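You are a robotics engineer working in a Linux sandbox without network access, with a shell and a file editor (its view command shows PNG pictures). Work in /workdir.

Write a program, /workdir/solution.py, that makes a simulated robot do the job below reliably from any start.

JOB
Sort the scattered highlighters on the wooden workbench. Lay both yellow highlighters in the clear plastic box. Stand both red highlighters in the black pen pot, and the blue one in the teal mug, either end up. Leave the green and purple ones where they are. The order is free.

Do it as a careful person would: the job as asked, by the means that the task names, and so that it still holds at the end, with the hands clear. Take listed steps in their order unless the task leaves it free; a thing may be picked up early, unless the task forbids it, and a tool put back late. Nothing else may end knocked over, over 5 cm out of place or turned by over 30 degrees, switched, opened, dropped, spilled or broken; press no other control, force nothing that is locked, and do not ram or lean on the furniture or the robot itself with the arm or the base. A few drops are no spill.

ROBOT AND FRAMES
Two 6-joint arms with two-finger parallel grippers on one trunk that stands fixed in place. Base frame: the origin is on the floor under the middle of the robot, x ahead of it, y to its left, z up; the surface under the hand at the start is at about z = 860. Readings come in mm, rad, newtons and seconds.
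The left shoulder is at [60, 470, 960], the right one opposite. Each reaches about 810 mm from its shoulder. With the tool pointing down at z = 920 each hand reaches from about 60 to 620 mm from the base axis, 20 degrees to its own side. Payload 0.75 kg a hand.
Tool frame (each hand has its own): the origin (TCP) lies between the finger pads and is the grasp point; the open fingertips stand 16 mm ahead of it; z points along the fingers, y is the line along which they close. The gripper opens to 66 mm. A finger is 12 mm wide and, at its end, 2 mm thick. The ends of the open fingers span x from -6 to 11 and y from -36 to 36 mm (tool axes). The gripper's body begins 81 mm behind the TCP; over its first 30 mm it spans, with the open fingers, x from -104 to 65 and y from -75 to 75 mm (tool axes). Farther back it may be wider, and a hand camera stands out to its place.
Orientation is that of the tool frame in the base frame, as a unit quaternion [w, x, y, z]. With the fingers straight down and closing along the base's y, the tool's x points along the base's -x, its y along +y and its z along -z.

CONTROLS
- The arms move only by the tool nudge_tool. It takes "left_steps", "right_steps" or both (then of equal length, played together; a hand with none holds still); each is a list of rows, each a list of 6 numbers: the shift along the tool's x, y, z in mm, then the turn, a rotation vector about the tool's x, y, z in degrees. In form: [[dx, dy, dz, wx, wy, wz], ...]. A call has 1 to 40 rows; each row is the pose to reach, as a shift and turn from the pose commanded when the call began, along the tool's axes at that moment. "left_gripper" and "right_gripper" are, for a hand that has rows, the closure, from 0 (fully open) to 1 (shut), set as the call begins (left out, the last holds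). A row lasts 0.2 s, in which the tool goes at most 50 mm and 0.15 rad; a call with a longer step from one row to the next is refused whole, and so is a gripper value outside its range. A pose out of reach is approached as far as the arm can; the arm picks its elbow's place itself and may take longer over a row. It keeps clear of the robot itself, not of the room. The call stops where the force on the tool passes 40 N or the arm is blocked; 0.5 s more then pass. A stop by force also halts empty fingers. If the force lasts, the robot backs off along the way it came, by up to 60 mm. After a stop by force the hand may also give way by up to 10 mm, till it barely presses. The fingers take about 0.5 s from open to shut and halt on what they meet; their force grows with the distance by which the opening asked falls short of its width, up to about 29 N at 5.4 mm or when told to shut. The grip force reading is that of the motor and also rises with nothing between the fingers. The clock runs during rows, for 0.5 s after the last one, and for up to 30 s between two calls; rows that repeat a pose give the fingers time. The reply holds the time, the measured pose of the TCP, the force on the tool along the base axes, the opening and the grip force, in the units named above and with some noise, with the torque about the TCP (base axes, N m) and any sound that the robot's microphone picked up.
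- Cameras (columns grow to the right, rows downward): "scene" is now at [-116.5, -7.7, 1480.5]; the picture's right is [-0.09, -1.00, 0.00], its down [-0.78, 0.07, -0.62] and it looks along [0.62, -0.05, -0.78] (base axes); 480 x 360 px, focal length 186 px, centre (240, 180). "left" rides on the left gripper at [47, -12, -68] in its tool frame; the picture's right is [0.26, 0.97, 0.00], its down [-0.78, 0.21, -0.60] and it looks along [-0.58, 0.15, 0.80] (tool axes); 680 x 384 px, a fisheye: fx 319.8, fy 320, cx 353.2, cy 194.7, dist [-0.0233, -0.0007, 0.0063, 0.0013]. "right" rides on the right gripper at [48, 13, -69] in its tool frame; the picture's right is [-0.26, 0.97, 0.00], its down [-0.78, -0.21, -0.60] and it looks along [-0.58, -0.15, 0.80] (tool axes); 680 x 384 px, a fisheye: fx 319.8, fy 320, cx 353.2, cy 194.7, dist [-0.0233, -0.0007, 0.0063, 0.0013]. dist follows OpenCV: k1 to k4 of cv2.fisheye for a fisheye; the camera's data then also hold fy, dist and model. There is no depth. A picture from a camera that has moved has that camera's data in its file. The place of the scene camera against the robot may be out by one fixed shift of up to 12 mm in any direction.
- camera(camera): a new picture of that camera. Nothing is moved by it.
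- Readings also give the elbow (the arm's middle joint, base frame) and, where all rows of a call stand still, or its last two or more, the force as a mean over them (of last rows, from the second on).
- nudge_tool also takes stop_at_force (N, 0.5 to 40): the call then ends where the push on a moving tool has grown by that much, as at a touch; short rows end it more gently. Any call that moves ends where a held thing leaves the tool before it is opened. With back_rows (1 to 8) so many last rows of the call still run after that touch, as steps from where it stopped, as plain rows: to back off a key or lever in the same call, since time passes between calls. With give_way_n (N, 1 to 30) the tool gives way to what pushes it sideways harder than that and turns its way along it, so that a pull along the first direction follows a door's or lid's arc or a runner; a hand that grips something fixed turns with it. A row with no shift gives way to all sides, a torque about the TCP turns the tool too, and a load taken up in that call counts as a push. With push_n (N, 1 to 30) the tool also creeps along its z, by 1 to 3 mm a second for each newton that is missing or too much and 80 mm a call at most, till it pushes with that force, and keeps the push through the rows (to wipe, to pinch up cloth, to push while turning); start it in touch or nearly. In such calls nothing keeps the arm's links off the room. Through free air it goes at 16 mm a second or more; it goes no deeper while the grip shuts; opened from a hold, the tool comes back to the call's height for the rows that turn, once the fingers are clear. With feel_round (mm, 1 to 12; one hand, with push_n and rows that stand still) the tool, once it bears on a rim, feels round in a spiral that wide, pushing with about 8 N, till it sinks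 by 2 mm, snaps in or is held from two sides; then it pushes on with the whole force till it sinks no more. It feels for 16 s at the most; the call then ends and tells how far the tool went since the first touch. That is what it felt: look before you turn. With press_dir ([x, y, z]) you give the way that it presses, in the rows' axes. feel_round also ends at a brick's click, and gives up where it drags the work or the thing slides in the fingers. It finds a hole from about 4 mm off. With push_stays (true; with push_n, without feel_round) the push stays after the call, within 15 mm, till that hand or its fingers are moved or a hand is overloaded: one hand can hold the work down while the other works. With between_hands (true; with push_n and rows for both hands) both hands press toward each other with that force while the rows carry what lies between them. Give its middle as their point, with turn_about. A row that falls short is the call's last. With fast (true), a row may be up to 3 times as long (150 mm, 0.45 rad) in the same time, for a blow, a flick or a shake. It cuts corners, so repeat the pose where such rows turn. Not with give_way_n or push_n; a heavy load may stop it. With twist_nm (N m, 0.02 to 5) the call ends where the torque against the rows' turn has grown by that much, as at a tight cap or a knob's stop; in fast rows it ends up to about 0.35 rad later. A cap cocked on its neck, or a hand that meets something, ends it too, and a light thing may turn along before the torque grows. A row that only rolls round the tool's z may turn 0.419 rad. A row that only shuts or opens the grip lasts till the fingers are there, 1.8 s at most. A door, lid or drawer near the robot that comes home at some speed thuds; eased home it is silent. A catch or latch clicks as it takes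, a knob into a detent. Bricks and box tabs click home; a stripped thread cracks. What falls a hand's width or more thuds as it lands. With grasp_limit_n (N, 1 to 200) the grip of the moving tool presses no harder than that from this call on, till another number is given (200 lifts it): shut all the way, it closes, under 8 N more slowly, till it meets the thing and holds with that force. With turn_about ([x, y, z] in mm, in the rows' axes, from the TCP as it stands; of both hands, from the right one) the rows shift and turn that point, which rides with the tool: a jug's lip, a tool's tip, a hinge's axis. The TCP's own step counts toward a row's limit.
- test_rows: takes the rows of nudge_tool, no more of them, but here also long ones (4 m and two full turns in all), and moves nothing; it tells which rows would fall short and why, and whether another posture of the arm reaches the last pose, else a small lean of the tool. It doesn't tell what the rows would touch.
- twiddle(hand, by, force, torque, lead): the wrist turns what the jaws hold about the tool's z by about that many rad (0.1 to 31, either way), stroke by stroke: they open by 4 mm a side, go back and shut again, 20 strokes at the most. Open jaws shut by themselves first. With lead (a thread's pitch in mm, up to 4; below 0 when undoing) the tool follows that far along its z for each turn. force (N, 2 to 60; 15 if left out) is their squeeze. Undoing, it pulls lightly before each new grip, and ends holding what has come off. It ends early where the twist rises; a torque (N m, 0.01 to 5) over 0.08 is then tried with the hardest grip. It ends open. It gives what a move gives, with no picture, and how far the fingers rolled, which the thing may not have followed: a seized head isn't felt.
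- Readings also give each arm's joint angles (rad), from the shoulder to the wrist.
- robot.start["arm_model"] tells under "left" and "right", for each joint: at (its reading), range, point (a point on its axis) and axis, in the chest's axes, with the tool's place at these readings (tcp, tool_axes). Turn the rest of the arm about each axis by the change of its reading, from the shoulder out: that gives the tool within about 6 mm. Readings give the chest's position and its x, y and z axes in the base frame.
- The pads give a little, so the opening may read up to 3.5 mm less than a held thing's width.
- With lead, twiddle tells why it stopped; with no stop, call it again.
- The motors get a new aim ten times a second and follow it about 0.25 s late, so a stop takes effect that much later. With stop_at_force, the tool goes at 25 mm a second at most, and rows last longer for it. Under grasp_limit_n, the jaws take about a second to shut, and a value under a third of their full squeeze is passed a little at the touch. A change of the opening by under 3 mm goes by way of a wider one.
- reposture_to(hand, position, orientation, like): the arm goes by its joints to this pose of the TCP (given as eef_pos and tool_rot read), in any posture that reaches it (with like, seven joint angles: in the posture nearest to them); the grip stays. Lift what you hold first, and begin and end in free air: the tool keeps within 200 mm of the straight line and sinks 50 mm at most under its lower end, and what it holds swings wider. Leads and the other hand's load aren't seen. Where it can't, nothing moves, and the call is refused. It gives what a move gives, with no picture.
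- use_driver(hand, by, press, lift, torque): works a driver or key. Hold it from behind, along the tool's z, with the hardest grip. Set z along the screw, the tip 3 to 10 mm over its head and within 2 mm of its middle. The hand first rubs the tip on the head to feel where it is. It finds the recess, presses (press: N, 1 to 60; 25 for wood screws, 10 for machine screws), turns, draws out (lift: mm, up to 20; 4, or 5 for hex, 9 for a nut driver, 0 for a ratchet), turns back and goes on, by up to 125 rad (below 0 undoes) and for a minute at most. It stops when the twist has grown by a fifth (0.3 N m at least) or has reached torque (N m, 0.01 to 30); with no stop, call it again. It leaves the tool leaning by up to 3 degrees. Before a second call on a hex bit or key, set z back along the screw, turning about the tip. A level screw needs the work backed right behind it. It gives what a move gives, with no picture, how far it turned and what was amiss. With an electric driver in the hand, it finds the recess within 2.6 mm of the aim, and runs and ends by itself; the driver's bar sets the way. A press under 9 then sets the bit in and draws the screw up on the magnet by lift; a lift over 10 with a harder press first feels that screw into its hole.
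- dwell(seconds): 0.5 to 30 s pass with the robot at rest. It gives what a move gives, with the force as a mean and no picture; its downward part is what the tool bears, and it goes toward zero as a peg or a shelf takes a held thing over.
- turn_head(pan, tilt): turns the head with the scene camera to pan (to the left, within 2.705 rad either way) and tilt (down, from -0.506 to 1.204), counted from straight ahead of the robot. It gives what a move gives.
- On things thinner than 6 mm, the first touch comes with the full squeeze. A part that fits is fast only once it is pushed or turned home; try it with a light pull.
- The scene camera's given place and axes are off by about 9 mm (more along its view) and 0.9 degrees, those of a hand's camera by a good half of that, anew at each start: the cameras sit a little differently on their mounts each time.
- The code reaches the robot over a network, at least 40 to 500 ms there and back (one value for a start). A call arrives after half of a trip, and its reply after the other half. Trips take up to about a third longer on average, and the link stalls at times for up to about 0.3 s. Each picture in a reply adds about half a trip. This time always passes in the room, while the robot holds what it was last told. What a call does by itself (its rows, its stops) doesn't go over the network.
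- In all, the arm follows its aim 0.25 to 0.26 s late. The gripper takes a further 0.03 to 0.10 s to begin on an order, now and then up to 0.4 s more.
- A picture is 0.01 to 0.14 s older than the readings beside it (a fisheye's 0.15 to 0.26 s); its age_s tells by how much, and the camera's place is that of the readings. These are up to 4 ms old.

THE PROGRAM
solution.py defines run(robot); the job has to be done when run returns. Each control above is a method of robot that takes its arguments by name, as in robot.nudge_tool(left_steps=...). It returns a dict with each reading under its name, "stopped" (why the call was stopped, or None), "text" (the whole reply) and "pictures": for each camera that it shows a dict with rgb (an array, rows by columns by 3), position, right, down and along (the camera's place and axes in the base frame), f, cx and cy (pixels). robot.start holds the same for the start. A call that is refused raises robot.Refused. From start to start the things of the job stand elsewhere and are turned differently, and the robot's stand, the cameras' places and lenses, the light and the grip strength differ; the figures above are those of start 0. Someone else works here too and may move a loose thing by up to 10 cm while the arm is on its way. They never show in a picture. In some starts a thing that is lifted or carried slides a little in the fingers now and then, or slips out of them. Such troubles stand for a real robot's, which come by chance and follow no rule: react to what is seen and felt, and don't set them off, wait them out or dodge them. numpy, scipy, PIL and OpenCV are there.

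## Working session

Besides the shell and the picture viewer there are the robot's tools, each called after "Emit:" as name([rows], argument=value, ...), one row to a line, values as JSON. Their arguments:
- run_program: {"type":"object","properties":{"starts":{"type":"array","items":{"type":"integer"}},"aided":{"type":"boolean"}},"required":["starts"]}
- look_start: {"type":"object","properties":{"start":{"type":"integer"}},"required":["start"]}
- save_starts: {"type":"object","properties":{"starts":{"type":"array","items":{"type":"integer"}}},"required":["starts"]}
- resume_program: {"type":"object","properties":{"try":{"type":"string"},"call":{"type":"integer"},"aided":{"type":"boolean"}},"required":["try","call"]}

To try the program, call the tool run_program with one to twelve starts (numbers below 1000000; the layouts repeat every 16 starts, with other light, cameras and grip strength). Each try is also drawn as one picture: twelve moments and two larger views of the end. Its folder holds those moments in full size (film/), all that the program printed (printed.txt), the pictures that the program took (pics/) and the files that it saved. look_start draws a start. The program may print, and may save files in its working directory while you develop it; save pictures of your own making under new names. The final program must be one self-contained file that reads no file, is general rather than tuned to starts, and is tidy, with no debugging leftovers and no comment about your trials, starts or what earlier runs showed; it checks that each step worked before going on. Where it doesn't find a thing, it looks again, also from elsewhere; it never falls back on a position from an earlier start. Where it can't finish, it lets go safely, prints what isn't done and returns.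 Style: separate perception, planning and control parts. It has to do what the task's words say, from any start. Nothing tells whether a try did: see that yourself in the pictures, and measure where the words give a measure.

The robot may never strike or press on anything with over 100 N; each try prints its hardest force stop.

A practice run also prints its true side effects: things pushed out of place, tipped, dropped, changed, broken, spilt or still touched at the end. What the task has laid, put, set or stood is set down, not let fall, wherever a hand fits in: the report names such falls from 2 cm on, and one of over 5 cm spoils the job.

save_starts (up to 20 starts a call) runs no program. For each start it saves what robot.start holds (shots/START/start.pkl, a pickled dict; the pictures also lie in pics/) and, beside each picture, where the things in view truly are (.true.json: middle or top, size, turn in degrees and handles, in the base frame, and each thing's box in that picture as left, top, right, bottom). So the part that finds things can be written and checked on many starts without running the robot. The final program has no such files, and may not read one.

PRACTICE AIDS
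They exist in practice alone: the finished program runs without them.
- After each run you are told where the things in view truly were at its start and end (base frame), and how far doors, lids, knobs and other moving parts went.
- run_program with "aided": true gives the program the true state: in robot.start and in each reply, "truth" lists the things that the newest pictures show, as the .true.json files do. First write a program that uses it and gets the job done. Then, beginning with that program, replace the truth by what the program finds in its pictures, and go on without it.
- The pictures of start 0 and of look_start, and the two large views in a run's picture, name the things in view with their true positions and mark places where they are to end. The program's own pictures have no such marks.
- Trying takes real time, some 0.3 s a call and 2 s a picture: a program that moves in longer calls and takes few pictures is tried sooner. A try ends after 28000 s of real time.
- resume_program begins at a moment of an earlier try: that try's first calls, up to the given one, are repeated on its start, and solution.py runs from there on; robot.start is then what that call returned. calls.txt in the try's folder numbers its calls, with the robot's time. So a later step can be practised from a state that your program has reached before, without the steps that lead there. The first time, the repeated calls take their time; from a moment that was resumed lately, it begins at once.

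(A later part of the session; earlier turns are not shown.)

```bash
cd /workdir/dev; cat p_geom.py p_kin.py p_view.py p_bench.py
```

```text
import itertools

import cv2
import numpy as np
from scipy.optimize import least_squares
from scipy.spatial.transform import Rotation

# ----------------------------------------------------------------------------
# The things of the job and the hand (mm)
# ----------------------------------------------------------------------------
BENCH_Z = 860.0
PEN_LENGTH, PEN_RADIUS = 144.5, 7.0
PEN_Z = BENCH_Z + PEN_RADIUS
UP = np.array([0.0, 0.0, 1.0])
SIDES = ("left", "right")
RANDOM = np.random.default_rng(0)


def note(*a):  #DEV
    print(*[np.round(np.asarray(x, float), 2).tolist() if isinstance(x, (np.ndarray, float, np.floating)) else x for x in a], file=NOTES, flush=True)  #DEV
NOTES = open("notes.txt", "w")  #DEV
def unit(v):
    v = np.asarray(v, float)
    return v / np.maximum(np.linalg.norm(v, axis=-1, keepdims=True), 1e-12)


def rot(vector):
    """Rotation matrix (or a stack of them) of a rotation vector."""
    v = np.asarray(vector, float)
    angle = np.linalg.norm(v, axis=-1)[..., None, None] + 1e-12
    k = np.cross(v[..., None, :], -np.eye(3)) / angle
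    return np.eye(3) + np.sin(angle) * k + (1 - np.cos(angle)) * k @ k


def rot_vector(matrix):
    return Rotation.from_matrix(matrix).as_rotvec()


def from_quaternion(q):
    return Rotation.from_quat([q[1], q[2], q[3], q[0]]).as_matrix()


def heading(angle):
    """Level unit vector (or a stack of them) at this azimuth."""
    return np.stack([np.cos(angle), np.sin(angle), np.zeros_like(angle, float)], -1)


def flat(x, z):
    return np.stack([x, np.zeros_like(x), z], -1)


def best_of(cost, bounds, first, rounds=10):
    """Parameters of least cost within bounds, by sampling and then varying the best samples."""
    low, high = bounds.T
    x = RANDOM.uniform(low, high, (first, len(low)))
    costs = cost(x)
    for step in np.geomspace(0.16, 0.015, rounds):
        keep = np.argsort(costs)[:25]
        varied = np.repeat(x[keep], 14, 0)
        noise = RANDOM.normal(0, step, varied.shape) * (RANDOM.random(varied.shape) < 0.6)
        spread = RANDOM.permutation(varied) - RANDOM.permutation(varied)
        change = np.where(RANDOM.random((len(varied), 1)) < 0.5, noise * (high - low), 0.6 * spread)
        varied = np.clip(varied + change, low, high)
        x, costs = np.concatenate([x[keep], varied]), np.concatenate([costs[keep], cost(varied)])
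    return x[[costs.argmin()]], costs.min()
from p_geom import *
# ----------------------------------------------------------------------------
# The arms' kinematics
# ----------------------------------------------------------------------------
LEAST_ELBOW_BEND, LEAST_WRIST_BEND, JOINT_RESERVE = 0.28, 0.30, 0.07


def about(axis, angle):
    """Rotation (or a stack of them) about the base's x, y or z axis, given as 0, 1 or 2."""
    angle = np.asarray(angle, float)
    i, j = (axis + 1) % 3, (axis + 2) % 3
    R = np.zeros(angle.shape + (3, 3))
    R[..., axis, axis] = 1
    R[..., i, i] = R[..., j, j] = np.cos(angle)
    R[..., j, i] = np.sin(angle)
    R[..., i, j] = -np.sin(angle)
    return R


def turned(R, vectors):
    return (R @ np.asarray(vectors, float)[..., None])[..., 0]


def inverted(R):
    return np.swapaxes(R, -1, -2)


class ArmModel:
    """One arm: a pan, two pitches and a roll-pitch-roll wrist. Poses are pairs (R, p).

    `error` is what the readings don't tell: six joint offsets, then turn and shift of the
    arm's stand, then turn and shift of the hand camera on its mount.
    """

    SPREAD = np.r_[np.radians([1.5, 0.5, 0.5, 6, 2, 3] + [0.6] * 3), [7] * 3,
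                   np.radians([0.6] * 3), [6] * 3]

    def __init__(self, start, side):
        model = start["arm_model"][side]
        shoulder, elbow, wrist = np.array(model["point"], float)[[1, 3, 5]]
        self.outward = np.sign(shoulder[1])
        self.sign = np.array([1, 0, 0, 1, 0, 1]) * (np.sign(model["axis"][0][2]) - 1) + 1
        self.shoulder = shoulder + start["chest position"]
        self.upper, self.fore, self.hand = np.linalg.norm(
            [elbow - shoulder, wrist - elbow, model["tcp"] - wrist], axis=1)
        forward = heading(self.sign[0] * model["at"][0]) @ (elbow - shoulder)
        self.crook = np.arctan2(forward, (elbow - shoulder)[2]) - model["at"][1]
        self.low, self.high = np.array(model["range"], float)[[0, 1, 3, 4, 5, 6]].T
        self.low += JOINT_RESERVE
        self.high -= JOINT_RESERVE
        self.low[[2, 4]] = self.crook + LEAST_ELBOW_BEND, LEAST_WRIST_BEND
        self.error = np.zeros(len(self.SPREAD))

    def read_links(self, q):
        """Elbow, wrist and tool orientation as the motors would report them."""
        pan = about(2, q[..., 0])
        elbow = self.shoulder + self.upper * (pan @ about(1, q[..., 1] + self.crook))[..., 2]
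        fore = pan @ about(1, q[..., 1] + q[..., 2])
        R = fore @ about(2, q[..., 3]) @ about(1, q[..., 4]) @ about(2, q[..., 5])
        return elbow, elbow + self.fore * fore[..., 2], R

    def read_pose(self, q):
        _, wrist, R = self.read_links(q)
        return R, wrist + self.hand * R[..., 2]

    def read_joints(self, R, p):
        """Inverse of read_pose, elbow up; out of reach the elbow comes out straight."""
        x, y, z = np.moveaxis(p - self.hand * R[..., 2] - self.shoulder, -1, 0)
        pan, out = np.arctan2(y, x), np.hypot(x, y)
        cosine = (out ** 2 + z ** 2 - self.upper ** 2 - self.fore ** 2) / (2 * self.upper * self.fore)
        bend = np.arccos(np.clip(cosine, -1, 1))
        rise = np.arctan2(out, z) - np.arctan2(self.fore * np.sin(bend),
                                               self.upper + self.fore * np.cos(bend))
        W = inverted(about(2, pan) @ about(1, rise + bend)) @ R
        return np.stack([pan, rise - self.crook, bend + self.crook,
                         np.arctan2(W[..., 1, 2], W[..., 0, 2]),
                         np.arccos(np.clip(W[..., 2, 2], -1, 1)),
                         np.arctan2(W[..., 2, 1], -W[..., 2, 0])], -1)

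    def pose(self, q, error=None):
        """True pose of the tool at these joint readings."""
        error = self.error if error is None else error
        R, p = self.read_pose(q + error[:6])
        stand = rot(error[6:9])
        return stand @ R, (p - self.shoulder) @ stand.T + self.shoulder + error[9:12]

    def joints(self, R, p):
        """Joint readings at which the tool truly has this pose."""
        stand = rot(self.error[6:9])
        p = (p - self.shoulder - self.error[9:12]) @ stand + self.shoulder
        q = self.read_joints(stand.T @ R, p) - self.error[:6]
        return (q + np.pi) % (2 * np.pi) - np.pi

    def reserve(self, q):
        """Least angle to a joint's limit; below zero the pose can't be reached."""
        return np.minimum(q - self.low, self.high - q).min(-1)

    def camera_pose(self, q, mount, error=None):
        """True pose of the hand camera, whose reported pose in the tool frame is `mount`."""
        error = self.error if error is None else error
        R, p = self.pose(q, error)
        return R @ rot(error[12:15]) @ mount[0], p + turned(R, mount[1] + error[15:18])


def tool_down(azimuth, tilt=0.0):
    """Fingers down, the tool's -x toward the azimuth, then swung that way by tilt (degrees)."""
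    return about(2, np.radians(azimuth)) @ about(1, np.pi - np.radians(tilt))
from p_kin import *
# ----------------------------------------------------------------------------
# Perception: pictures and what is found in them
# ----------------------------------------------------------------------------
WOOD_RGB = np.array([190.0, 140.0, 85.0], np.float32)
COLOURS = {  # hue from, hue to (degrees), least saturation; with the wood as white balance
    "red": (338, 372, 0.42), "yellow": (41, 58, 0.45), "green": (70, 150, 0.38),
    "teal": (155, 183, 0.40), "blue": (187, 209, 0.30), "purple": (248, 315, 0.27)}
PEN_COLOURS = ("red", "yellow", "blue", "green", "purple")


def disc(size):
    return cv2.getStructuringElement(cv2.MORPH_ELLIPSE, (size, size))


class View:
    """One picture with its lens and the best known pose (R, t) of its camera."""

    def __init__(self, name, picture):
        self.name = name
        self.f = np.array([picture["f"], picture.get("fy", picture["f"])])
        self.centre = np.array([picture["cx"], picture["cy"]]) - 0.5
        self.fisheye = picture.get("model") == "fisheye"
        self.dist = picture.get("dist")
        axes = np.stack([picture["right"], picture["down"], picture["along"]], 1)
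        self.R = self.given_R = Rotation.from_matrix(axes).as_matrix()
        self.t = self.given_t = np.array(picture["position"], float)
        self.rgb = self._balance(np.asarray(picture["rgb"], np.float32))
        self.blue_clipped = np.asarray(picture["rgb"])[..., 2] > 240
        self.hsv = cv2.cvtColor(self.rgb / 255, cv2.COLOR_RGB2HSV)
        self.framed = self._framed()
        self.hidden = self._hidden()

    def _balance(self, rgb):
        if self.fisheye:
            rgb = cv2.GaussianBlur(rgb, (0, 0), 0.7)
        h, s, v = cv2.split(cv2.cvtColor(rgb / 255, cv2.COLOR_RGB2HSV))
        wood = (h > 15) & (h < 46) & (s > 0.3) & (v > 0.15)
        return rgb * (WOOD_RGB / np.median(rgb[wood], 0)) if wood.sum() > 500 else rgb

    def _framed(self):
        """Pixels well inside the picture and the fisheye's image circle."""
        rows, columns = np.indices(self.rgb.shape[:2])
        framed = np.zeros(rows.shape, bool)
        framed[3:-3, 3:-3] = True
        if self.fisheye:
            framed &= np.hypot(columns - self.centre[0], rows - self.centre[1]) < 1.07 * self.f[0]
        return framed

    def _hidden(self):
        """Pixels on or beside dark things, such as the robot's parts, or out of the frame."""
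        dark = ((self.hsv[..., 2] < 0.40) & (self.hsv[..., 1] < 0.55)) | (self.hsv[..., 2] < 0.15)
        dark = cv2.morphologyEx(dark.astype(np.uint8), cv2.MORPH_OPEN, disc(9 if self.fisheye else 3))
        return (cv2.dilate(dark, disc(9 if self.fisheye else 5)) > 0) | ~self.framed

    def mask(self, colour):
        low, high, saturation = COLOURS[colour]
        h, s, v = cv2.split(self.hsv)
        if colour == "blue":  # overexposed, it turns toward teal
            low = np.where(self.blue_clipped, low - 20, low)
        mask = ((h - low) % 360 < high - low) & (s > saturation) & (v > 0.22)
        if colour == "yellow":  # green blurs into the wood as yellow
            mask &= cv2.dilate(self.mask("green"), disc(5)) == 0
        return mask.astype(np.uint8)

    def _bend(self, angle):
        return 1 + sum(k * angle ** (2 * i + 2) for i, k in enumerate(self.dist))

    def lens_rays(self, pixels):
        """Unit rays of pixels (column, row) in the camera's own frame."""
        xy = (np.asarray(pixels, float) - self.centre) / self.f
        radius = np.linalg.norm(xy, axis=-1, keepdims=True) + 1e-12
        angle = np.arctan(radius)
        if self.fisheye:
            for _ in range(6):
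                angle = radius / self._bend(angle)
        return np.concatenate([np.sin(angle) * xy / radius, np.cos(angle)], -1)

    def lens_pixels(self, points):
        """Pixels of points given in the camera's own frame."""
        radius = np.linalg.norm(points[..., :2], axis=-1, keepdims=True) + 1e-9
        angle = np.minimum(np.arctan2(radius, points[..., 2:]), 1.45)
        spread = angle * self._bend(angle) if self.fisheye else np.tan(angle)
        return self.centre + self.f * spread * points[..., :2] / radius

    def pixels(self, points):
        return self.lens_pixels((np.asarray(points, float) - self.t) @ self.R)

    def on_level(self, lens_rays, z):
        """Where rays meet the level plane at height z."""
        rays = lens_rays @ self.R.T
        return self.t + rays * (z - self.t[2]) / np.minimum(rays[..., 2:], -0.02)

    def sample(self, image, points, outside=0):
        """Values of an image of this view at a 2-D array of points in the room."""
        pixels = self.pixels(points).astype(np.float32)
        return cv2.remap(image.astype(np.float32), pixels, None, cv2.INTER_LINEAR,
                         borderValue=(outside,) * 4)


class Streak:
    """A lying highlighter, or a part of one, in a view: rays to both ends of its axis.

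    An end is free if it is the highlighter's own end, not the edge of something before it.
    """

    def __init__(self, colour, rays, free):
        self.colour, self.rays, self.free = colour, rays, np.array(free)


def find_streaks(view):
    streaks = []
    for colour in PEN_COLOURS:
        mask = view.mask(colour)
        if view.fisheye:
            mask = cv2.morphologyEx(mask, cv2.MORPH_OPEN, disc(3))
        joined = cv2.morphologyEx(mask, cv2.MORPH_CLOSE, disc(9 if view.fisheye else 3))
        count, labels, stats, _ = cv2.connectedComponentsWithStats(joined)
        for label in range(1, count):
            if stats[label, cv2.CC_STAT_AREA] >= (80 if view.fisheye else 10):
                blob = labels == label
                if mask[blob].mean() > 0.6:
                    streaks.append(measure_streak(view, colour, np.argwhere(blob)[:, ::-1]))
    return [streak for streak in streaks if streak]


def measure_streak(view, colour, pixels):
    """The streak of a coloured blob, or None if it hasn't a lying highlighter's shape."""
    rays = view.lens_rays(pixels)
    points = view.on_level(rays, PEN_Z)
    distance, height = np.linalg.norm(points - view.t, axis=1), view.t[2] - PEN_Z
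    if distance.max() > 5 * height:
        return None
    area = distance ** 3 * (1 if view.fisheye else rays[:, 2] ** 3)
    middle = np.average(points, 0, area)
    axis = np.linalg.eigh(np.cov(points.T, aweights=area))[1][:, -1]
    along = (points - middle) @ axis
    across = (points - middle) @ unit(np.cross(axis, middle - view.t))
    length, width = np.ptp(along), np.sqrt(12 * np.average(across ** 2, weights=area))
    if not (35 < length < 230 and 6 < width < 23 and length > 3 * width):
        return None
    ends, free = [], []
    for sign in (-1, 1):
        reach = (sign * along).max()
        tip = sign * along > reach - 3 - distance / view.f[0]
        free.append(not view.hidden[pixels[tip, 1], pixels[tip, 0]].any())
        overhang = 4.5 * abs((middle + sign * reach * axis - view.t) @ axis) / height
        ends.append(middle + sign * (reach - overhang) * axis)
    if not view.fisheye:  # a few pixels across, its middle is surer than its ends
        whole = abs(length - PEN_LENGTH) < 27 and all(free)
        free = [whole, whole]
        if whole:
            ends = (np.mean(ends, 0) + middle) / 2 + np.outer([-0.5, 0.5], axis) * PEN_LENGTH
    return Streak(colour, unit(np.array(ends) - view.t) @ view.R, free)
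from p_cont import *
# ----------------------------------------------------------------------------
# Perception: highlighters lying, held or standing, and the state of the bench
# ----------------------------------------------------------------------------
class Evidence:
    """Scores how well a highlighter of one colour would explain some views."""

    SEEN, CLEAR = 0.3, 0.42  # least score of a highlighter that is expected, and of one that isn't

    def __init__(self, views, colour):
        self.views, self.colour = views, colour
        self.images = [np.where(view.mask(colour), 1, np.where(view.hidden, 0, -1)).astype(np.float32)
                       for view in views]

    def score(self, pens, upper_half=False):
        """From 1 for a highlighter in full view to -1 for bare bench."""
        return np.mean([self._score(view, image, pens, upper_half)
                        for view, image in zip(self.views, self.images)], 0)

    def _score(self, view, image, pens, upper_half):
        """The colour has to show just inside the outline, and not just outside."""
        spine = pens.points(np.linspace(8 if upper_half else -64, 64, 8))
        blur = np.linalg.norm(spine - view.t, axis=-1, keepdims=True) / view.f[0]
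        sideways = unit(np.cross(pens.axis, pens.middle - view.t))[:, None]
        inner, outer = sideways * np.maximum(5.5 - blur, 0), sideways * (9.5 + 0.7 * blur)
        on, off = [spine, spine + inner, spine - inner], [(spine + outer)[:, ::2], (spine - outer)[:, 1::2]]
        for sign in (1,) if upper_half else (1, -1):
            axis = sign * pens.axis[:, None]
            end = pens.middle[:, None] + axis * PEN_LENGTH / 2
            cosine = np.minimum(np.abs((unit(end - view.t) * axis).sum(-1, keepdims=True)), 0.95)
            beyond = 6 * cosine + (1.5 + 0.6 * blur[:, :1]) * np.array([[-2], [-1], [1], [2], [4]])
            points = end + axis * beyond / np.sqrt(1 - cosine ** 2)
            on.append(points[:, :2])
            off.append(points[:, 2:])
        on, off = (view.sample(image, np.concatenate(points, 1)) for points in (on, off))
        return on.mean(1) - np.maximum(off, 0).mean(1)

    def erase(self, pen):
        """Take out the pixels that this highlighter explains."""
        points = pen.points(np.linspace(-70, 70, 40))
        for view, image in zip(self.views, self.images):
            radii = view.f[0] * (PEN_RADIUS + 4) / np.linalg.norm(points - view.t, axis=1)
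            for pixel, radius in zip(view.pixels(points), radii):
                cv2.circle(image, pixel.round().astype(int).tolist(), int(radius) + 1, 0, -1)

    def excuse(self, container):
        """Don't count it against a highlighter if it doesn't show within a container's outline."""
        for view, image in zip(self.views, self.images):
            outline = cv2.convexHull(view.pixels(container.hull()).round().astype(np.int32))
            covered = cv2.fillConvexPoly(np.zeros(image.shape, np.uint8), outline, 1)
            image[(covered > 0) & (image < 0)] = 0
        for pen in container.contents:
            if pen.colour == self.colour:
                self.erase(pen)

    def _fit(self, make, bounds, first, doubt=lambda x: 0, upper_half=False):
        x, _ = best_of(lambda x: doubt(x) - self.score(make(x), upper_half), np.array(bounds), first)
        return make(x)[0], self.score(make(x), upper_half)[0]

    def lying(self, centre, span):
        """The best highlighter lying about this point, at its height: (pen, score)."""
        def make(x):
            return Pen(self.colour, centre + x * [1, 1, 0], heading(x[:, 2]))
        return self._fit(make, [[-span, span], [-span, span], [0, np.pi]], 5000)

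    def lying_near(self, pen):
        """The best highlighter that lies about in line with this one: (pen, score)."""
        def make(x):
            turn = about(2, x[:, 2])
            shift = x[:, :1] * pen.axis + x[:, 1:2] * np.cross(UP, pen.axis)
            return Pen(self.colour, pen.middle + shift, turn @ pen.axis)
        return self._fit(make, [[-70, 70], [-16, 16], [-0.2, 0.2]], 3000,
                         lambda x: 0.025 * np.log1p((x / [4, 6, 0.08]) ** 2).sum(1))

    def standing(self, cup):
        """The best highlighter leaning on a cup's rim, judged by its upper part: (pen, score)."""
        def make(x):
            rim, foot = ((cup.INNER - PEN_RADIUS) * heading(x[:, i]) * x[:, i + 1, None] for i in (0, 2))
            axis = unit(rim + (cup.TOP - cup.FLOOR) * UP - foot)
            foot = foot + cup.foot + (cup.FLOOR - BENCH_Z) * UP
            return Pen(self.colour, foot + axis * PEN_LENGTH / 2, axis)
        return self._fit(make, [[-4, 4], [0, 1.1], [-4, 4], [0, 1]], 3000, upper_half=True)

    def held(self, hold, R, p):
        """The hold, moved in the plane between the fingers if it has slid: (hold, score)."""
        grip = hold.middle - hold.axis * ((hold.middle - 12 * UP) @ hold.axis)

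        def slid(x):
            turn = about(1, x[:, 2])
            middle = grip + turned(turn, hold.middle - grip + x[:, :1] * hold.axis)
            return Pen(self.colour, middle + x[:, 1:2] * UP, turn @ hold.axis)

        def cost(x):
            doubt = 0.06 * np.log1p((x / [6, 4, 0.07]) ** 2).sum(1) / len(self.views)
            return doubt - self.score(slid(x).moved(R, p))

        x, _ = best_of(cost, np.array([[-45, 45], [-12, 8], [-1.2, 1.2]]), 4000)
        return slid(x)[0], self.score(slid(x).moved(R, p))[0]


class Bench:
    """What is known about the containers and the highlighters."""

    CENTRE, SPAN = np.array([560.0, 0.0]), np.array([360.0, 540.0])  # the part within reach
    WANTED = {"yellow": 2, "red": 2, "blue": 1}

    def __init__(self):
        self.box, self.pot, self.mug = self.containers = [Box(), Pot(), Mug()]
        self.home = {"yellow": self.box, "red": self.pot, "blue": self.mug}
        self.pens = []  # those that lie on the bench

    @property
    def found(self):
        return [container for container in self.containers if container.place is not None]

    def obstacles(self):
        return self.found + self.pens + [pen for c in self.found for pen in c.contents]

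    def missing(self, colour):
        """How many highlighters of this colour have not been seen in their container."""
        return self.WANTED[colour] - sum(pen.colour == colour for pen in self.home[colour].contents)

    def loose(self):
        """The lying target highlighters that are yet to go into a container that has been found."""
        return [pen for pen in self.pens + self.box.contents
                if self.home.get(pen.colour) in self.found and pen not in self.home[pen.colour].contents]

    def all_accounted_for(self):
        loose = [pen.colour for pen in self.loose()]
        return all(self.missing(colour) <= loose.count(colour) for colour in self.WANTED)

    def contains(self, pen):
        return any(container.surrounds(pen.middle) for container in self.found)

    def remove(self, pen):
        (self.pens if pen in self.pens else self.box.contents).remove(pen)

    def locate(self, container, view):
        """Look for a container all over the bench; True if it is found."""
        place, score = container.search([view], self.CENTRE, self.SPAN)
        note("    locate", container.NAME, view.name, place, score)  #DEV
        if score > container.SURE:
            container.move_to(place, view)
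            container.usual_score = -1.0 if view.fisheye else score
        return score > container.SURE

    def locate_all(self, scene):
        for container in self.containers:
            container.forget()
            self.locate(container, scene)

    def follow(self, scene, hands_near=False):
        """Look for the containers about their last places; returns those that have moved."""
        moved = []
        for container in self.found:
            _, here = container.refine([scene], container.place, 4)
            place, score = container.search([scene], container.place, (130, 130))
            note("   ", container.NAME, hands_near, here, score, container.shift_to(place), container.usual_score)  #DEV
            container.in_sight = here > 0.5 * container.usual_score
            if score > max(container.SURE, here + 0.1):
                container.move_to(place, scene)
                note("    MOVED", container.NAME, place)  #DEV
                moved.append(container)
            elif not (container.in_sight or hands_near):
                container.forget()
                self.locate(container, scene)
                moved.append(container)
        return moved

    def scan_pens(self, view):
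        """Bring the target highlighters on the bench up to date with a view."""
        for colour in self.WANTED:
            known = [pen for pen in self.pens if pen.colour == colour]
            evidence, seen = Evidence([view], colour), []
            for container in self.found:
                for pen in container.contents:
                    if pen.colour == colour:
                        evidence.erase(pen)
            for centre in self._patches(view, evidence.images[0]):
                pen, score = evidence.lying(centre, 60)
                note("    patch", colour, pen.place, score)  #DEV
                if score > Evidence.CLEAR and not self.contains(pen):
                    evidence.erase(pen)
                    seen.append(next((old for old in known if old.offset(pen) < 14), pen))
            hidden = [old for old in known if evidence.score(old[None])[0] > -0.15
                      and all(pen.distance(old.middle) > 0 for pen in seen)]
            self.pens = [pen for pen in self.pens if pen not in known] + seen + hidden

    def _patches(self, view, image):
        """Points on the bench where a patch of the colour shows."""
        _, _, stats, pixels = cv2.connectedComponentsWithStats((image > 0).astype(np.uint8))
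        pixels = pixels[1:][stats[1:, cv2.CC_STAT_AREA] > (150 if view.fisheye else 12)]
        points = view.on_level(view.lens_rays(pixels), PEN_Z)
        return points[(np.abs(points[:, :2] - self.CENTRE) < self.SPAN).all(1)]

    def scan_contents(self, container, view, scene):
        """See exactly where a container is and which highlighters are in it."""
        container.contents = []
        container.move_to(container.refine([view, scene], container.place, 12)[0], scene)
        for colour in ("purple", *self.WANTED):
            evidence = Evidence([view] if container is self.box else [view, scene], colour)
            for _ in range(self.WANTED.get(colour, 1)):
                if container is self.box:
                    pen, score = evidence.lying(container.foot + 14 * UP, 42)
                else:
                    pen, score = evidence.standing(container)
                note("    in", container.NAME, colour, score) if score > 0 else 0  #DEV
                if score < Evidence.SEEN:
                    break
                container.contents.append(pen)
                evidence.erase(pen)
```

```bash
cd /workdir/dev; cat p_cont.py p_arm.py build.py
```

```text
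from p_calib import *
# ----------------------------------------------------------------------------
# Perception: the containers
# ----------------------------------------------------------------------------
def wall_distance(beside, above):
    """Distance to a wall from a point that far beside its face and above its top."""
    return np.where((beside > 0) & (above > 0), np.hypot(beside, above), np.maximum(beside, above))


def band(values, low, high):
    """Weights, summing to one, of the cells whose value lies between the bounds."""
    weight = np.clip(np.minimum(values - low, high - values) / 2 + 0.5, 0, 1)
    return weight / weight.sum()


def ridges(view, channel, points, cell):
    """Bright (+1) and dark (-1) lines of a colour channel, seen on a level grid of points."""
    image = view.sample(np.log(view.rgb[..., channel] + 12), points)
    fine, broad = (cv2.GaussianBlur(image, (0, 0), sigma / cell) for sigma in (1.5, 6))
    return np.tanh((fine - broad) / 0.08)


class Container:
    """An upright container at `place` (x, y, azimuth), found by matching its outline."""

    SURE = 0.47  # least score of a match

    def __init__(self):
        self.forget()

    def forget(self):
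        self.place, self.contents = None, []
        self.usual_score = -1.0  # in the scene camera, with the hands out of the way
        self.in_sight = False

    def shift_to(self, place):  #DEV
        return np.linalg.norm(place[:2] - self.place[:2]) + 75 * abs(np.sin(place[2] - self.place[2]))  #DEV

    @property
    def foot(self):
        return np.r_[self.place[:2], BENCH_Z]

    def local(self, points):
        return np.moveaxis((points - self.foot) @ about(2, self.place[2]), -1, 0)

    def move_to(self, place, view):
        """Take a new place, as found in this view; the contents go along."""
        if self.contents:
            turn = about(2, (place[2] - self.place[2] + np.pi / 2) % np.pi - np.pi / 2)
            shift = np.r_[place[:2], BENCH_Z] - turn @ self.foot
            self.contents = [pen.moved(turn, shift) for pen in self.contents]
        self.place = place

    def match(self, views, centre, span, cell, azimuths):
        """The best place within a span of the centre, and its score for each view that sees it."""
        rim = int(self.EXTENT / cell)
        count = (np.asarray(span) / cell).astype(int) + rim
        x, y = np.meshgrid(*(np.arange(-n, n + 1) * cell for n in count), indexing="ij")
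        grid = np.stack([x + centre[0], y + centre[1], np.zeros_like(x)], -1)
        evidence = np.mean([self.evidence(view, grid, cell) for view in views], 0)
        x, y = np.meshgrid(*[np.arange(-rim, rim + 1) * cell] * 2, indexing="ij")
        best = (-np.inf, None)
        for azimuth in azimuths:
            c, s = np.cos(azimuth), np.sin(azimuth)
            score = sum(cv2.matchTemplate(image.astype(np.float32), weights.astype(np.float32),
                                          cv2.TM_CCORR)
                        for image, weights in zip(evidence, self.outline(c * x + s * y, c * y - s * x)))
            i, j = np.unravel_index(score.argmax(), score.shape)
            if score[i, j] > best[0]:
                best = (score[i, j], np.r_[grid[i + rim, j + rim, :2], azimuth])
        return best[1], best[0]

    def refine(self, views, place, span=8):
        return self.match(views, place, (span, span), 1.0, place[2] + self.FINE_TURNS)

    def search(self, views, centre, span):
        return self.refine(views, self.match(views, centre, span, 2.5, self.COARSE_TURNS)[0])


class Box(Container):
    NAME = "plastic box"
    HALF, CORNER, FLANGE, TAPER = np.array([87.0, 66.0]), 12.0, 7.0, 0.137
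    TOP, FLOOR, EXTENT = BENCH_Z + 66, BENCH_Z + 4, 120
    COARSE_TURNS, FINE_TURNS = np.radians(np.arange(0, 180, 4)), np.radians(np.arange(-4, 4.1, 1))

    def beyond_rim(self, x, y):
        return wall_distance(np.abs(x) - self.HALF[0] + self.CORNER,
                             np.abs(y) - self.HALF[1] + self.CORNER) - self.CORNER

    def evidence(self, view, grid, cell):
        rim = grid + (self.TOP - 1) * UP
        clear = view.sample(~view.hidden, rim)
        milky = (view.hsv[..., 1] < 0.36) & ((view.hsv[..., 0] - 300) % 360 < 130)
        return [ridges(view, 2, rim, cell) * clear, (2 * view.sample(milky, rim) - 1) * clear]

    def outline(self, x, y):
        out = self.beyond_rim(x, y)
        return [0.55 * band(out, -self.FLANGE, 0) - 0.25 * band(out, 1, 6), 0.2 * band(out, -99, 0)]

    def rim(self):
        """Points along the middle of the rim."""
        corners = np.array([[1, 1, 0], [1, -1, 0], [-1, -1, 0], [-1, 1, 0]]) * np.r_[self.HALF - 3, 0]
        points = np.linspace(corners, np.roll(corners, 1, 0), 18)[1:-1].reshape(-1, 3)
        return self.foot + turned(about(2, self.place[2]), points) + (self.TOP - BENCH_Z) * UP

    def hull(self):
        rim = self.rim() - self.foot
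        return self.foot + np.r_[rim * [1.04, 1.04, 1], rim * [0.9, 0.9, 0]]

    def surrounds(self, point):
        return self.beyond_rim(*self.local(point)[:2]) < 0

    def distance(self, points):
        """Signed distance to the walls."""
        x, y, z = self.local(points)
        above, out = z + BENCH_Z - self.TOP, self.beyond_rim(x, y)
        inside = -out - self.FLANGE + self.TAPER * np.minimum(above, 0)
        return wall_distance(np.maximum(out, inside), above)


class Cup(Container):
    """A round container for standing highlighters."""

    EXTENT, COARSE_TURNS, FINE_TURNS = 55, np.zeros(1), np.zeros(1)

    def hull(self):
        ring = self.foot + (self.OUTER + 2) * heading(np.radians(np.arange(0, 360, 20)))
        return np.r_[ring, ring + (self.TOP - BENCH_Z) * UP]

    def surrounds(self, point):
        return np.hypot(*self.local(point)[:2]) < self.OUTER

    def distance(self, points):
        """Signed distance to the wall."""
        radius = np.hypot(points[..., 0] - self.place[0], points[..., 1] - self.place[1])
        beside = np.maximum(radius - self.OUTER, self.INNER - radius)
        return wall_distance(beside, points[..., 2] - self.TOP)


class Pot(Cup):
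    NAME = "pen pot"
    INNER, OUTER, TOP, FLOOR = 37.0, 40.0, BENCH_Z + 98, BENCH_Z + 4

    def evidence(self, view, grid, cell):
        rim, base = grid + (self.TOP - 4) * UP, grid + BENCH_Z * UP
        dark = np.clip((105 - view.rgb[..., 0]) / 25, -1, 1)
        return [-ridges(view, 0, rim, cell) * view.sample(view.framed, rim),
                view.sample(dark * view.framed, base)]

    def outline(self, x, y):
        radius = np.hypot(x, y)
        return [0.4 * band(radius, 36.5, 40.5) - 0.2 * band(radius, 43, 49),
                0.2 * band(radius, -9, 36) - 0.2 * band(radius, 44, 52)]


class Mug(Cup):
    NAME = "mug"
    INNER, OUTER, TOP, FLOOR = 35.0, 39.0, BENCH_Z + 95, BENCH_Z + 7
    HANDLE_REACH, HANDLE_TOP = 77.0, BENCH_Z + 91
    SURE = 0.32

    def __init__(self):
        super().__init__()
        self.handle = np.zeros(0)  # the azimuths at which the handle may be

    def evidence(self, view, grid, cell):
        teal = 2.0 * view.mask("teal") - 1
        white = 2.0 * (view.hsv[..., 1] < 0.33) - 1
        clear = ~view.hidden & (cv2.dilate(view.mask("blue"), disc(3)) == 0)
        return [view.sample(white * clear, grid + self.TOP * UP),
                view.sample(teal * clear, grid + (BENCH_Z + 3) * UP)]

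    def outline(self, x, y):
        radius = np.hypot(x, y)
        return [0.25 * band(radius, 20, 35) - 0.25 * band(radius, 39, 47),
                0.3 * band(radius, 20, 37) - 0.2 * band(radius, 42, 50)]

    def move_to(self, place, view):
        """Also keep the azimuth at which the handle shows, or else all in line with the body."""
        super().move_to(place, view)
        azimuths = np.radians(np.arange(0, 360, 10))
        bow = np.array([[58, 85], [69, 74], [73, 58], [69, 42], [60, 30]])
        points = self.foot + heading(azimuths)[:, None] * bow[:, :1] + UP * bow[:, 1:]
        aside = np.abs((points - self.foot) @ unit(np.cross(self.foot - view.t, UP)))
        hue = view.hsv[..., 0]
        teal = cv2.dilate(((hue > 75) & (hue < 190)).astype(np.uint8), disc(3))
        score = np.where(aside > self.OUTER + 6, view.sample(teal, points), 0.55).mean(1)
        self.handle = azimuths[score > score.max() - 0.12]

    def distance(self, points):
        """Signed distance to the wall and the handle."""
        distance = super().distance(points)
        if len(self.handle):
            x, y = points[..., 0] - self.place[0], points[..., 1] - self.place[1]
            turns = np.radians(np.arange(360))[:, None] - self.handle
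            apart = np.arccos(np.cos(turns)).min(1)[np.degrees(np.arctan2(y, x)).astype(int)]
            radius = np.hypot(x, y)
            beside = np.maximum.reduce([radius * apart - 9, radius - self.HANDLE_REACH,
                                        self.INNER - radius])
            distance = np.minimum(distance, wall_distance(beside, points[..., 2] - self.HANDLE_TOP))
        return distance
from p_kin import *
# ----------------------------------------------------------------------------
# Control: moving one arm
# ----------------------------------------------------------------------------
FULL_OPENING = 66.0
BRISK, STEADY, GENTLE = 32.0, 14.0, 6.0  # mm a row


class Stopped(Exception):
    """A move ended early, or a step did not turn out as it should."""


class Arm:
    """Drives an arm along joint paths and makes up for its joints' friction and sag."""

    FRICTION = np.array([2.5, 16.0, 6.5, 4.0, 4.0, 4.5]) / 1000  # half the dead band (rad)

    def __init__(self, robot, side):
        self.robot, self.side = robot, side
        self.model = ArmModel(robot.start, side)
        self._read(robot.start)
        self.command = self.q.copy()
        self.command_known = False
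        self.parked = False
        self.hold = None  # the highlighter between the fingers, in the tool frame
        self.way = np.zeros(6)  # the direction in which each joint last moved
        self.sag = np.array([0.0, 20.0, 6.0, 0.0, 0.0, 0.0]) / 1000

    def _read(self, reply):
        self.q = self.model.read_joints(from_quaternion(reply[self.side + "_tool_rot"]),
                                        np.array(reply[self.side + "_eef_pos"], float))
        self.opening = reply[self.side + "_gripper_width"]
        self.upward_force = reply[self.side + "_ft_force"][2]  #DEV

    @property
    def pose(self):
        return self.model.pose(self.q)

    @property
    def holds_pen(self):
        return 6 < self.opening < 21

    def anchor(self):
        """Give an absolute command near the present pose, since rows count from the command."""
        if not self.command_known:
            R, p = self.model.read_pose(self.command)
            x, y, z, w = Rotation.from_matrix(R).as_quat().tolist()
            like = np.insert(self.model.sign * self.command, 2, 0).tolist()
            self._read(self.robot.reposture_to(hand=self.side, position=p.tolist(),
                                               orientation=[w, x, y, z], like=like))
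            self.command_known = True

    def _divide(self, path, step, turn):
        """The path after its first point, cut so that no piece is longer than these."""
        pieces = []
        for a, b in zip(path, path[1:]):
            R, p = self.model.read_pose(np.linspace(a, b, 9))
            shift = np.linalg.norm(np.diff(p, axis=0), axis=1).max() / step
            swing = np.linalg.norm(rot_vector(inverted(R[:-1]) @ R[1:]), axis=1).max() / turn
            pieces += list(np.linspace(a, b, int(8 * max(shift, swing)) + 2)[1:])
        return pieces

    def _play(self, commands, **options):
        for first in range(0, len(commands), 40):
            batch = np.array(commands[first:first + 40])
            R0, p0 = self.model.read_pose(self.command)
            R, p = self.model.read_pose(batch)
            rows = np.c_[(p - p0) @ R0, np.degrees(rot_vector(R0.T @ R))]
            self.parked = False
            reply = self.robot.nudge_tool(**{self.side + "_steps": rows.tolist()}, **options)
            self._read(reply)
            self.command = batch[-1]
            if reply["stopped"]:
                self.command, self.command_known = self.q, False
                self.way = np.zeros(6)
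                raise Stopped(f"the {self.side} arm stopped: {reply['stopped']}")

    def _closure(self, opening):
        return {} if opening is None else {self.side + "_gripper": 1 - opening / FULL_OPENING}

    def follow(self, path, speed=BRISK, opening=None, touching=False):
        """Move through these joint readings; `touching` if the move may end in contact."""
        commands, last = [self.command], self.q
        for q in self._divide([self.q, *path], speed, speed / 280):
            moves = np.abs(q - last) > 0.001
            self.way = np.where(moves, np.sign(q - last), self.way)
            last = np.where(moves, q, last)
            commands.append(q - self.sag + self.FRICTION * self.way)
        self._play(self._divide(commands, 47, 0.14) + commands[-1:], **self._closure(opening))
        if not touching:
            self.sag = self.q - self.command + self.FRICTION * self.way

    def settle(self, q, tolerance=2.5):
        """Correct what is left between the joints and their goal."""
        for _ in range(3):
            if np.linalg.norm(self.model.pose(q)[1] - self.pose[1]) > tolerance:
                self.follow([q], GENTLE)

    def shifted(self, shift):
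        """The joints with the tool moved by this much from where it is."""
        R, p = self.pose
        return self.model.joints(R, p + shift)

    def touch_down(self, path):
        """Go down through joint readings that lie close together, till something holds the tool up."""
        for q in path:
            height = self.pose[1][2]
            self.follow([q], GENTLE, touching=True)
            note("    touch", self.pose[1] - self.model.pose(q)[1], self.pose[1][2], self.upward_force)  #DEV
            sunk, behind = height - self.pose[1][2], self.pose[1][2] - self.model.pose(q)[1][2]
            if behind > 9 or (behind > 4 and sunk < 1.5):
                break

    def ease_off(self):
        """Take the load off the fingertips, so that they can slide, without lifting them."""
        resting, height = self.q, self.pose[1][2]
        self.way = np.clip((self.shifted(UP) - self.q) / 0.001, -0.9, 0.9)
        self._play(self._divide([self.command, self.q - self.sag + self.FRICTION * self.way], 47, 0.14))
        note("    eased", self.pose[1][2] - height, self.upward_force)  #DEV
        if self.pose[1][2] > height + 1.5:
            self.follow([resting], GENTLE, touching=True)
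            note("    back", self.pose[1][2] - height, self.upward_force)  #DEV

    def rise(self, height):
        """Go straight up by this much, or as far as the joints allow."""
        path = [self.q]
        for step in np.arange(10, height + 10, 10):
            q = self.shifted(step * UP)
            if self.model.reserve(q) < -JOINT_RESERVE or np.abs(q - path[-1]).max() > 0.2:
                break
            path.append(q)
        self.follow(path, STEADY)

    def grip(self, opening):
        self._play([self.command] * 4, **self._closure(opening))
import sys,re
def build(parts,extra='',out='/workdir/solution.py'):
    txt=[]
    for p in parts:
        s=open(f'/workdir/dev/{p}.py').read()
        s=re.sub(r'^from p_\w+ import \*\n','',s,flags=re.M)
        txt.append(s.strip('\n'))
    open(out,'w').write('\n\n\n'.join(txt)+'\n'+extra)
REC='''

import pickle, time as _time
class _Rec:
    def __init__(s,r): s._r=r; s.start=r.start; s.Refused=r.Refused; s.log=[]; s.looks={}
    def looked(s,job,name):
        note("  pic",len(s.log)-1,name); s.job=job
        P=lambda p:(p.colour,p.middle.copy(),p.axis.copy())
        s.looks[len(s.log)-1]=dict(name=name,q={a.side:a.q.copy() for a in job.arms},
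            pens=[P(p) for p in job.bench.obstacles() if isinstance(p,Pen)]+[P(a.hold.moved(*a.pose)) for a in job.arms if a.hold],
            holds={a.side:P(a.hold) for a in job.arms if a.hold},handle=job.bench.mug.handle,
            places=[None if c.place is None else c.place.copy() for c in job.bench.containers])
    def __getattr__(s,n):
        f=getattr(s._r,n)
        def g(**k):
            r=f(**k); s.log.append((n,k,r)); return r
        return g
_run=run
def run(robot):
    r=_Rec(robot)
    try: _run(r)
    finally:
        pickle.dump((robot.start,r.log),open('log.pkl','wb'))
        pickle.dump(dict(looks=r.looks,errors=r.job.calibration.errors),open('looks.pkl','wb'))
'''
```

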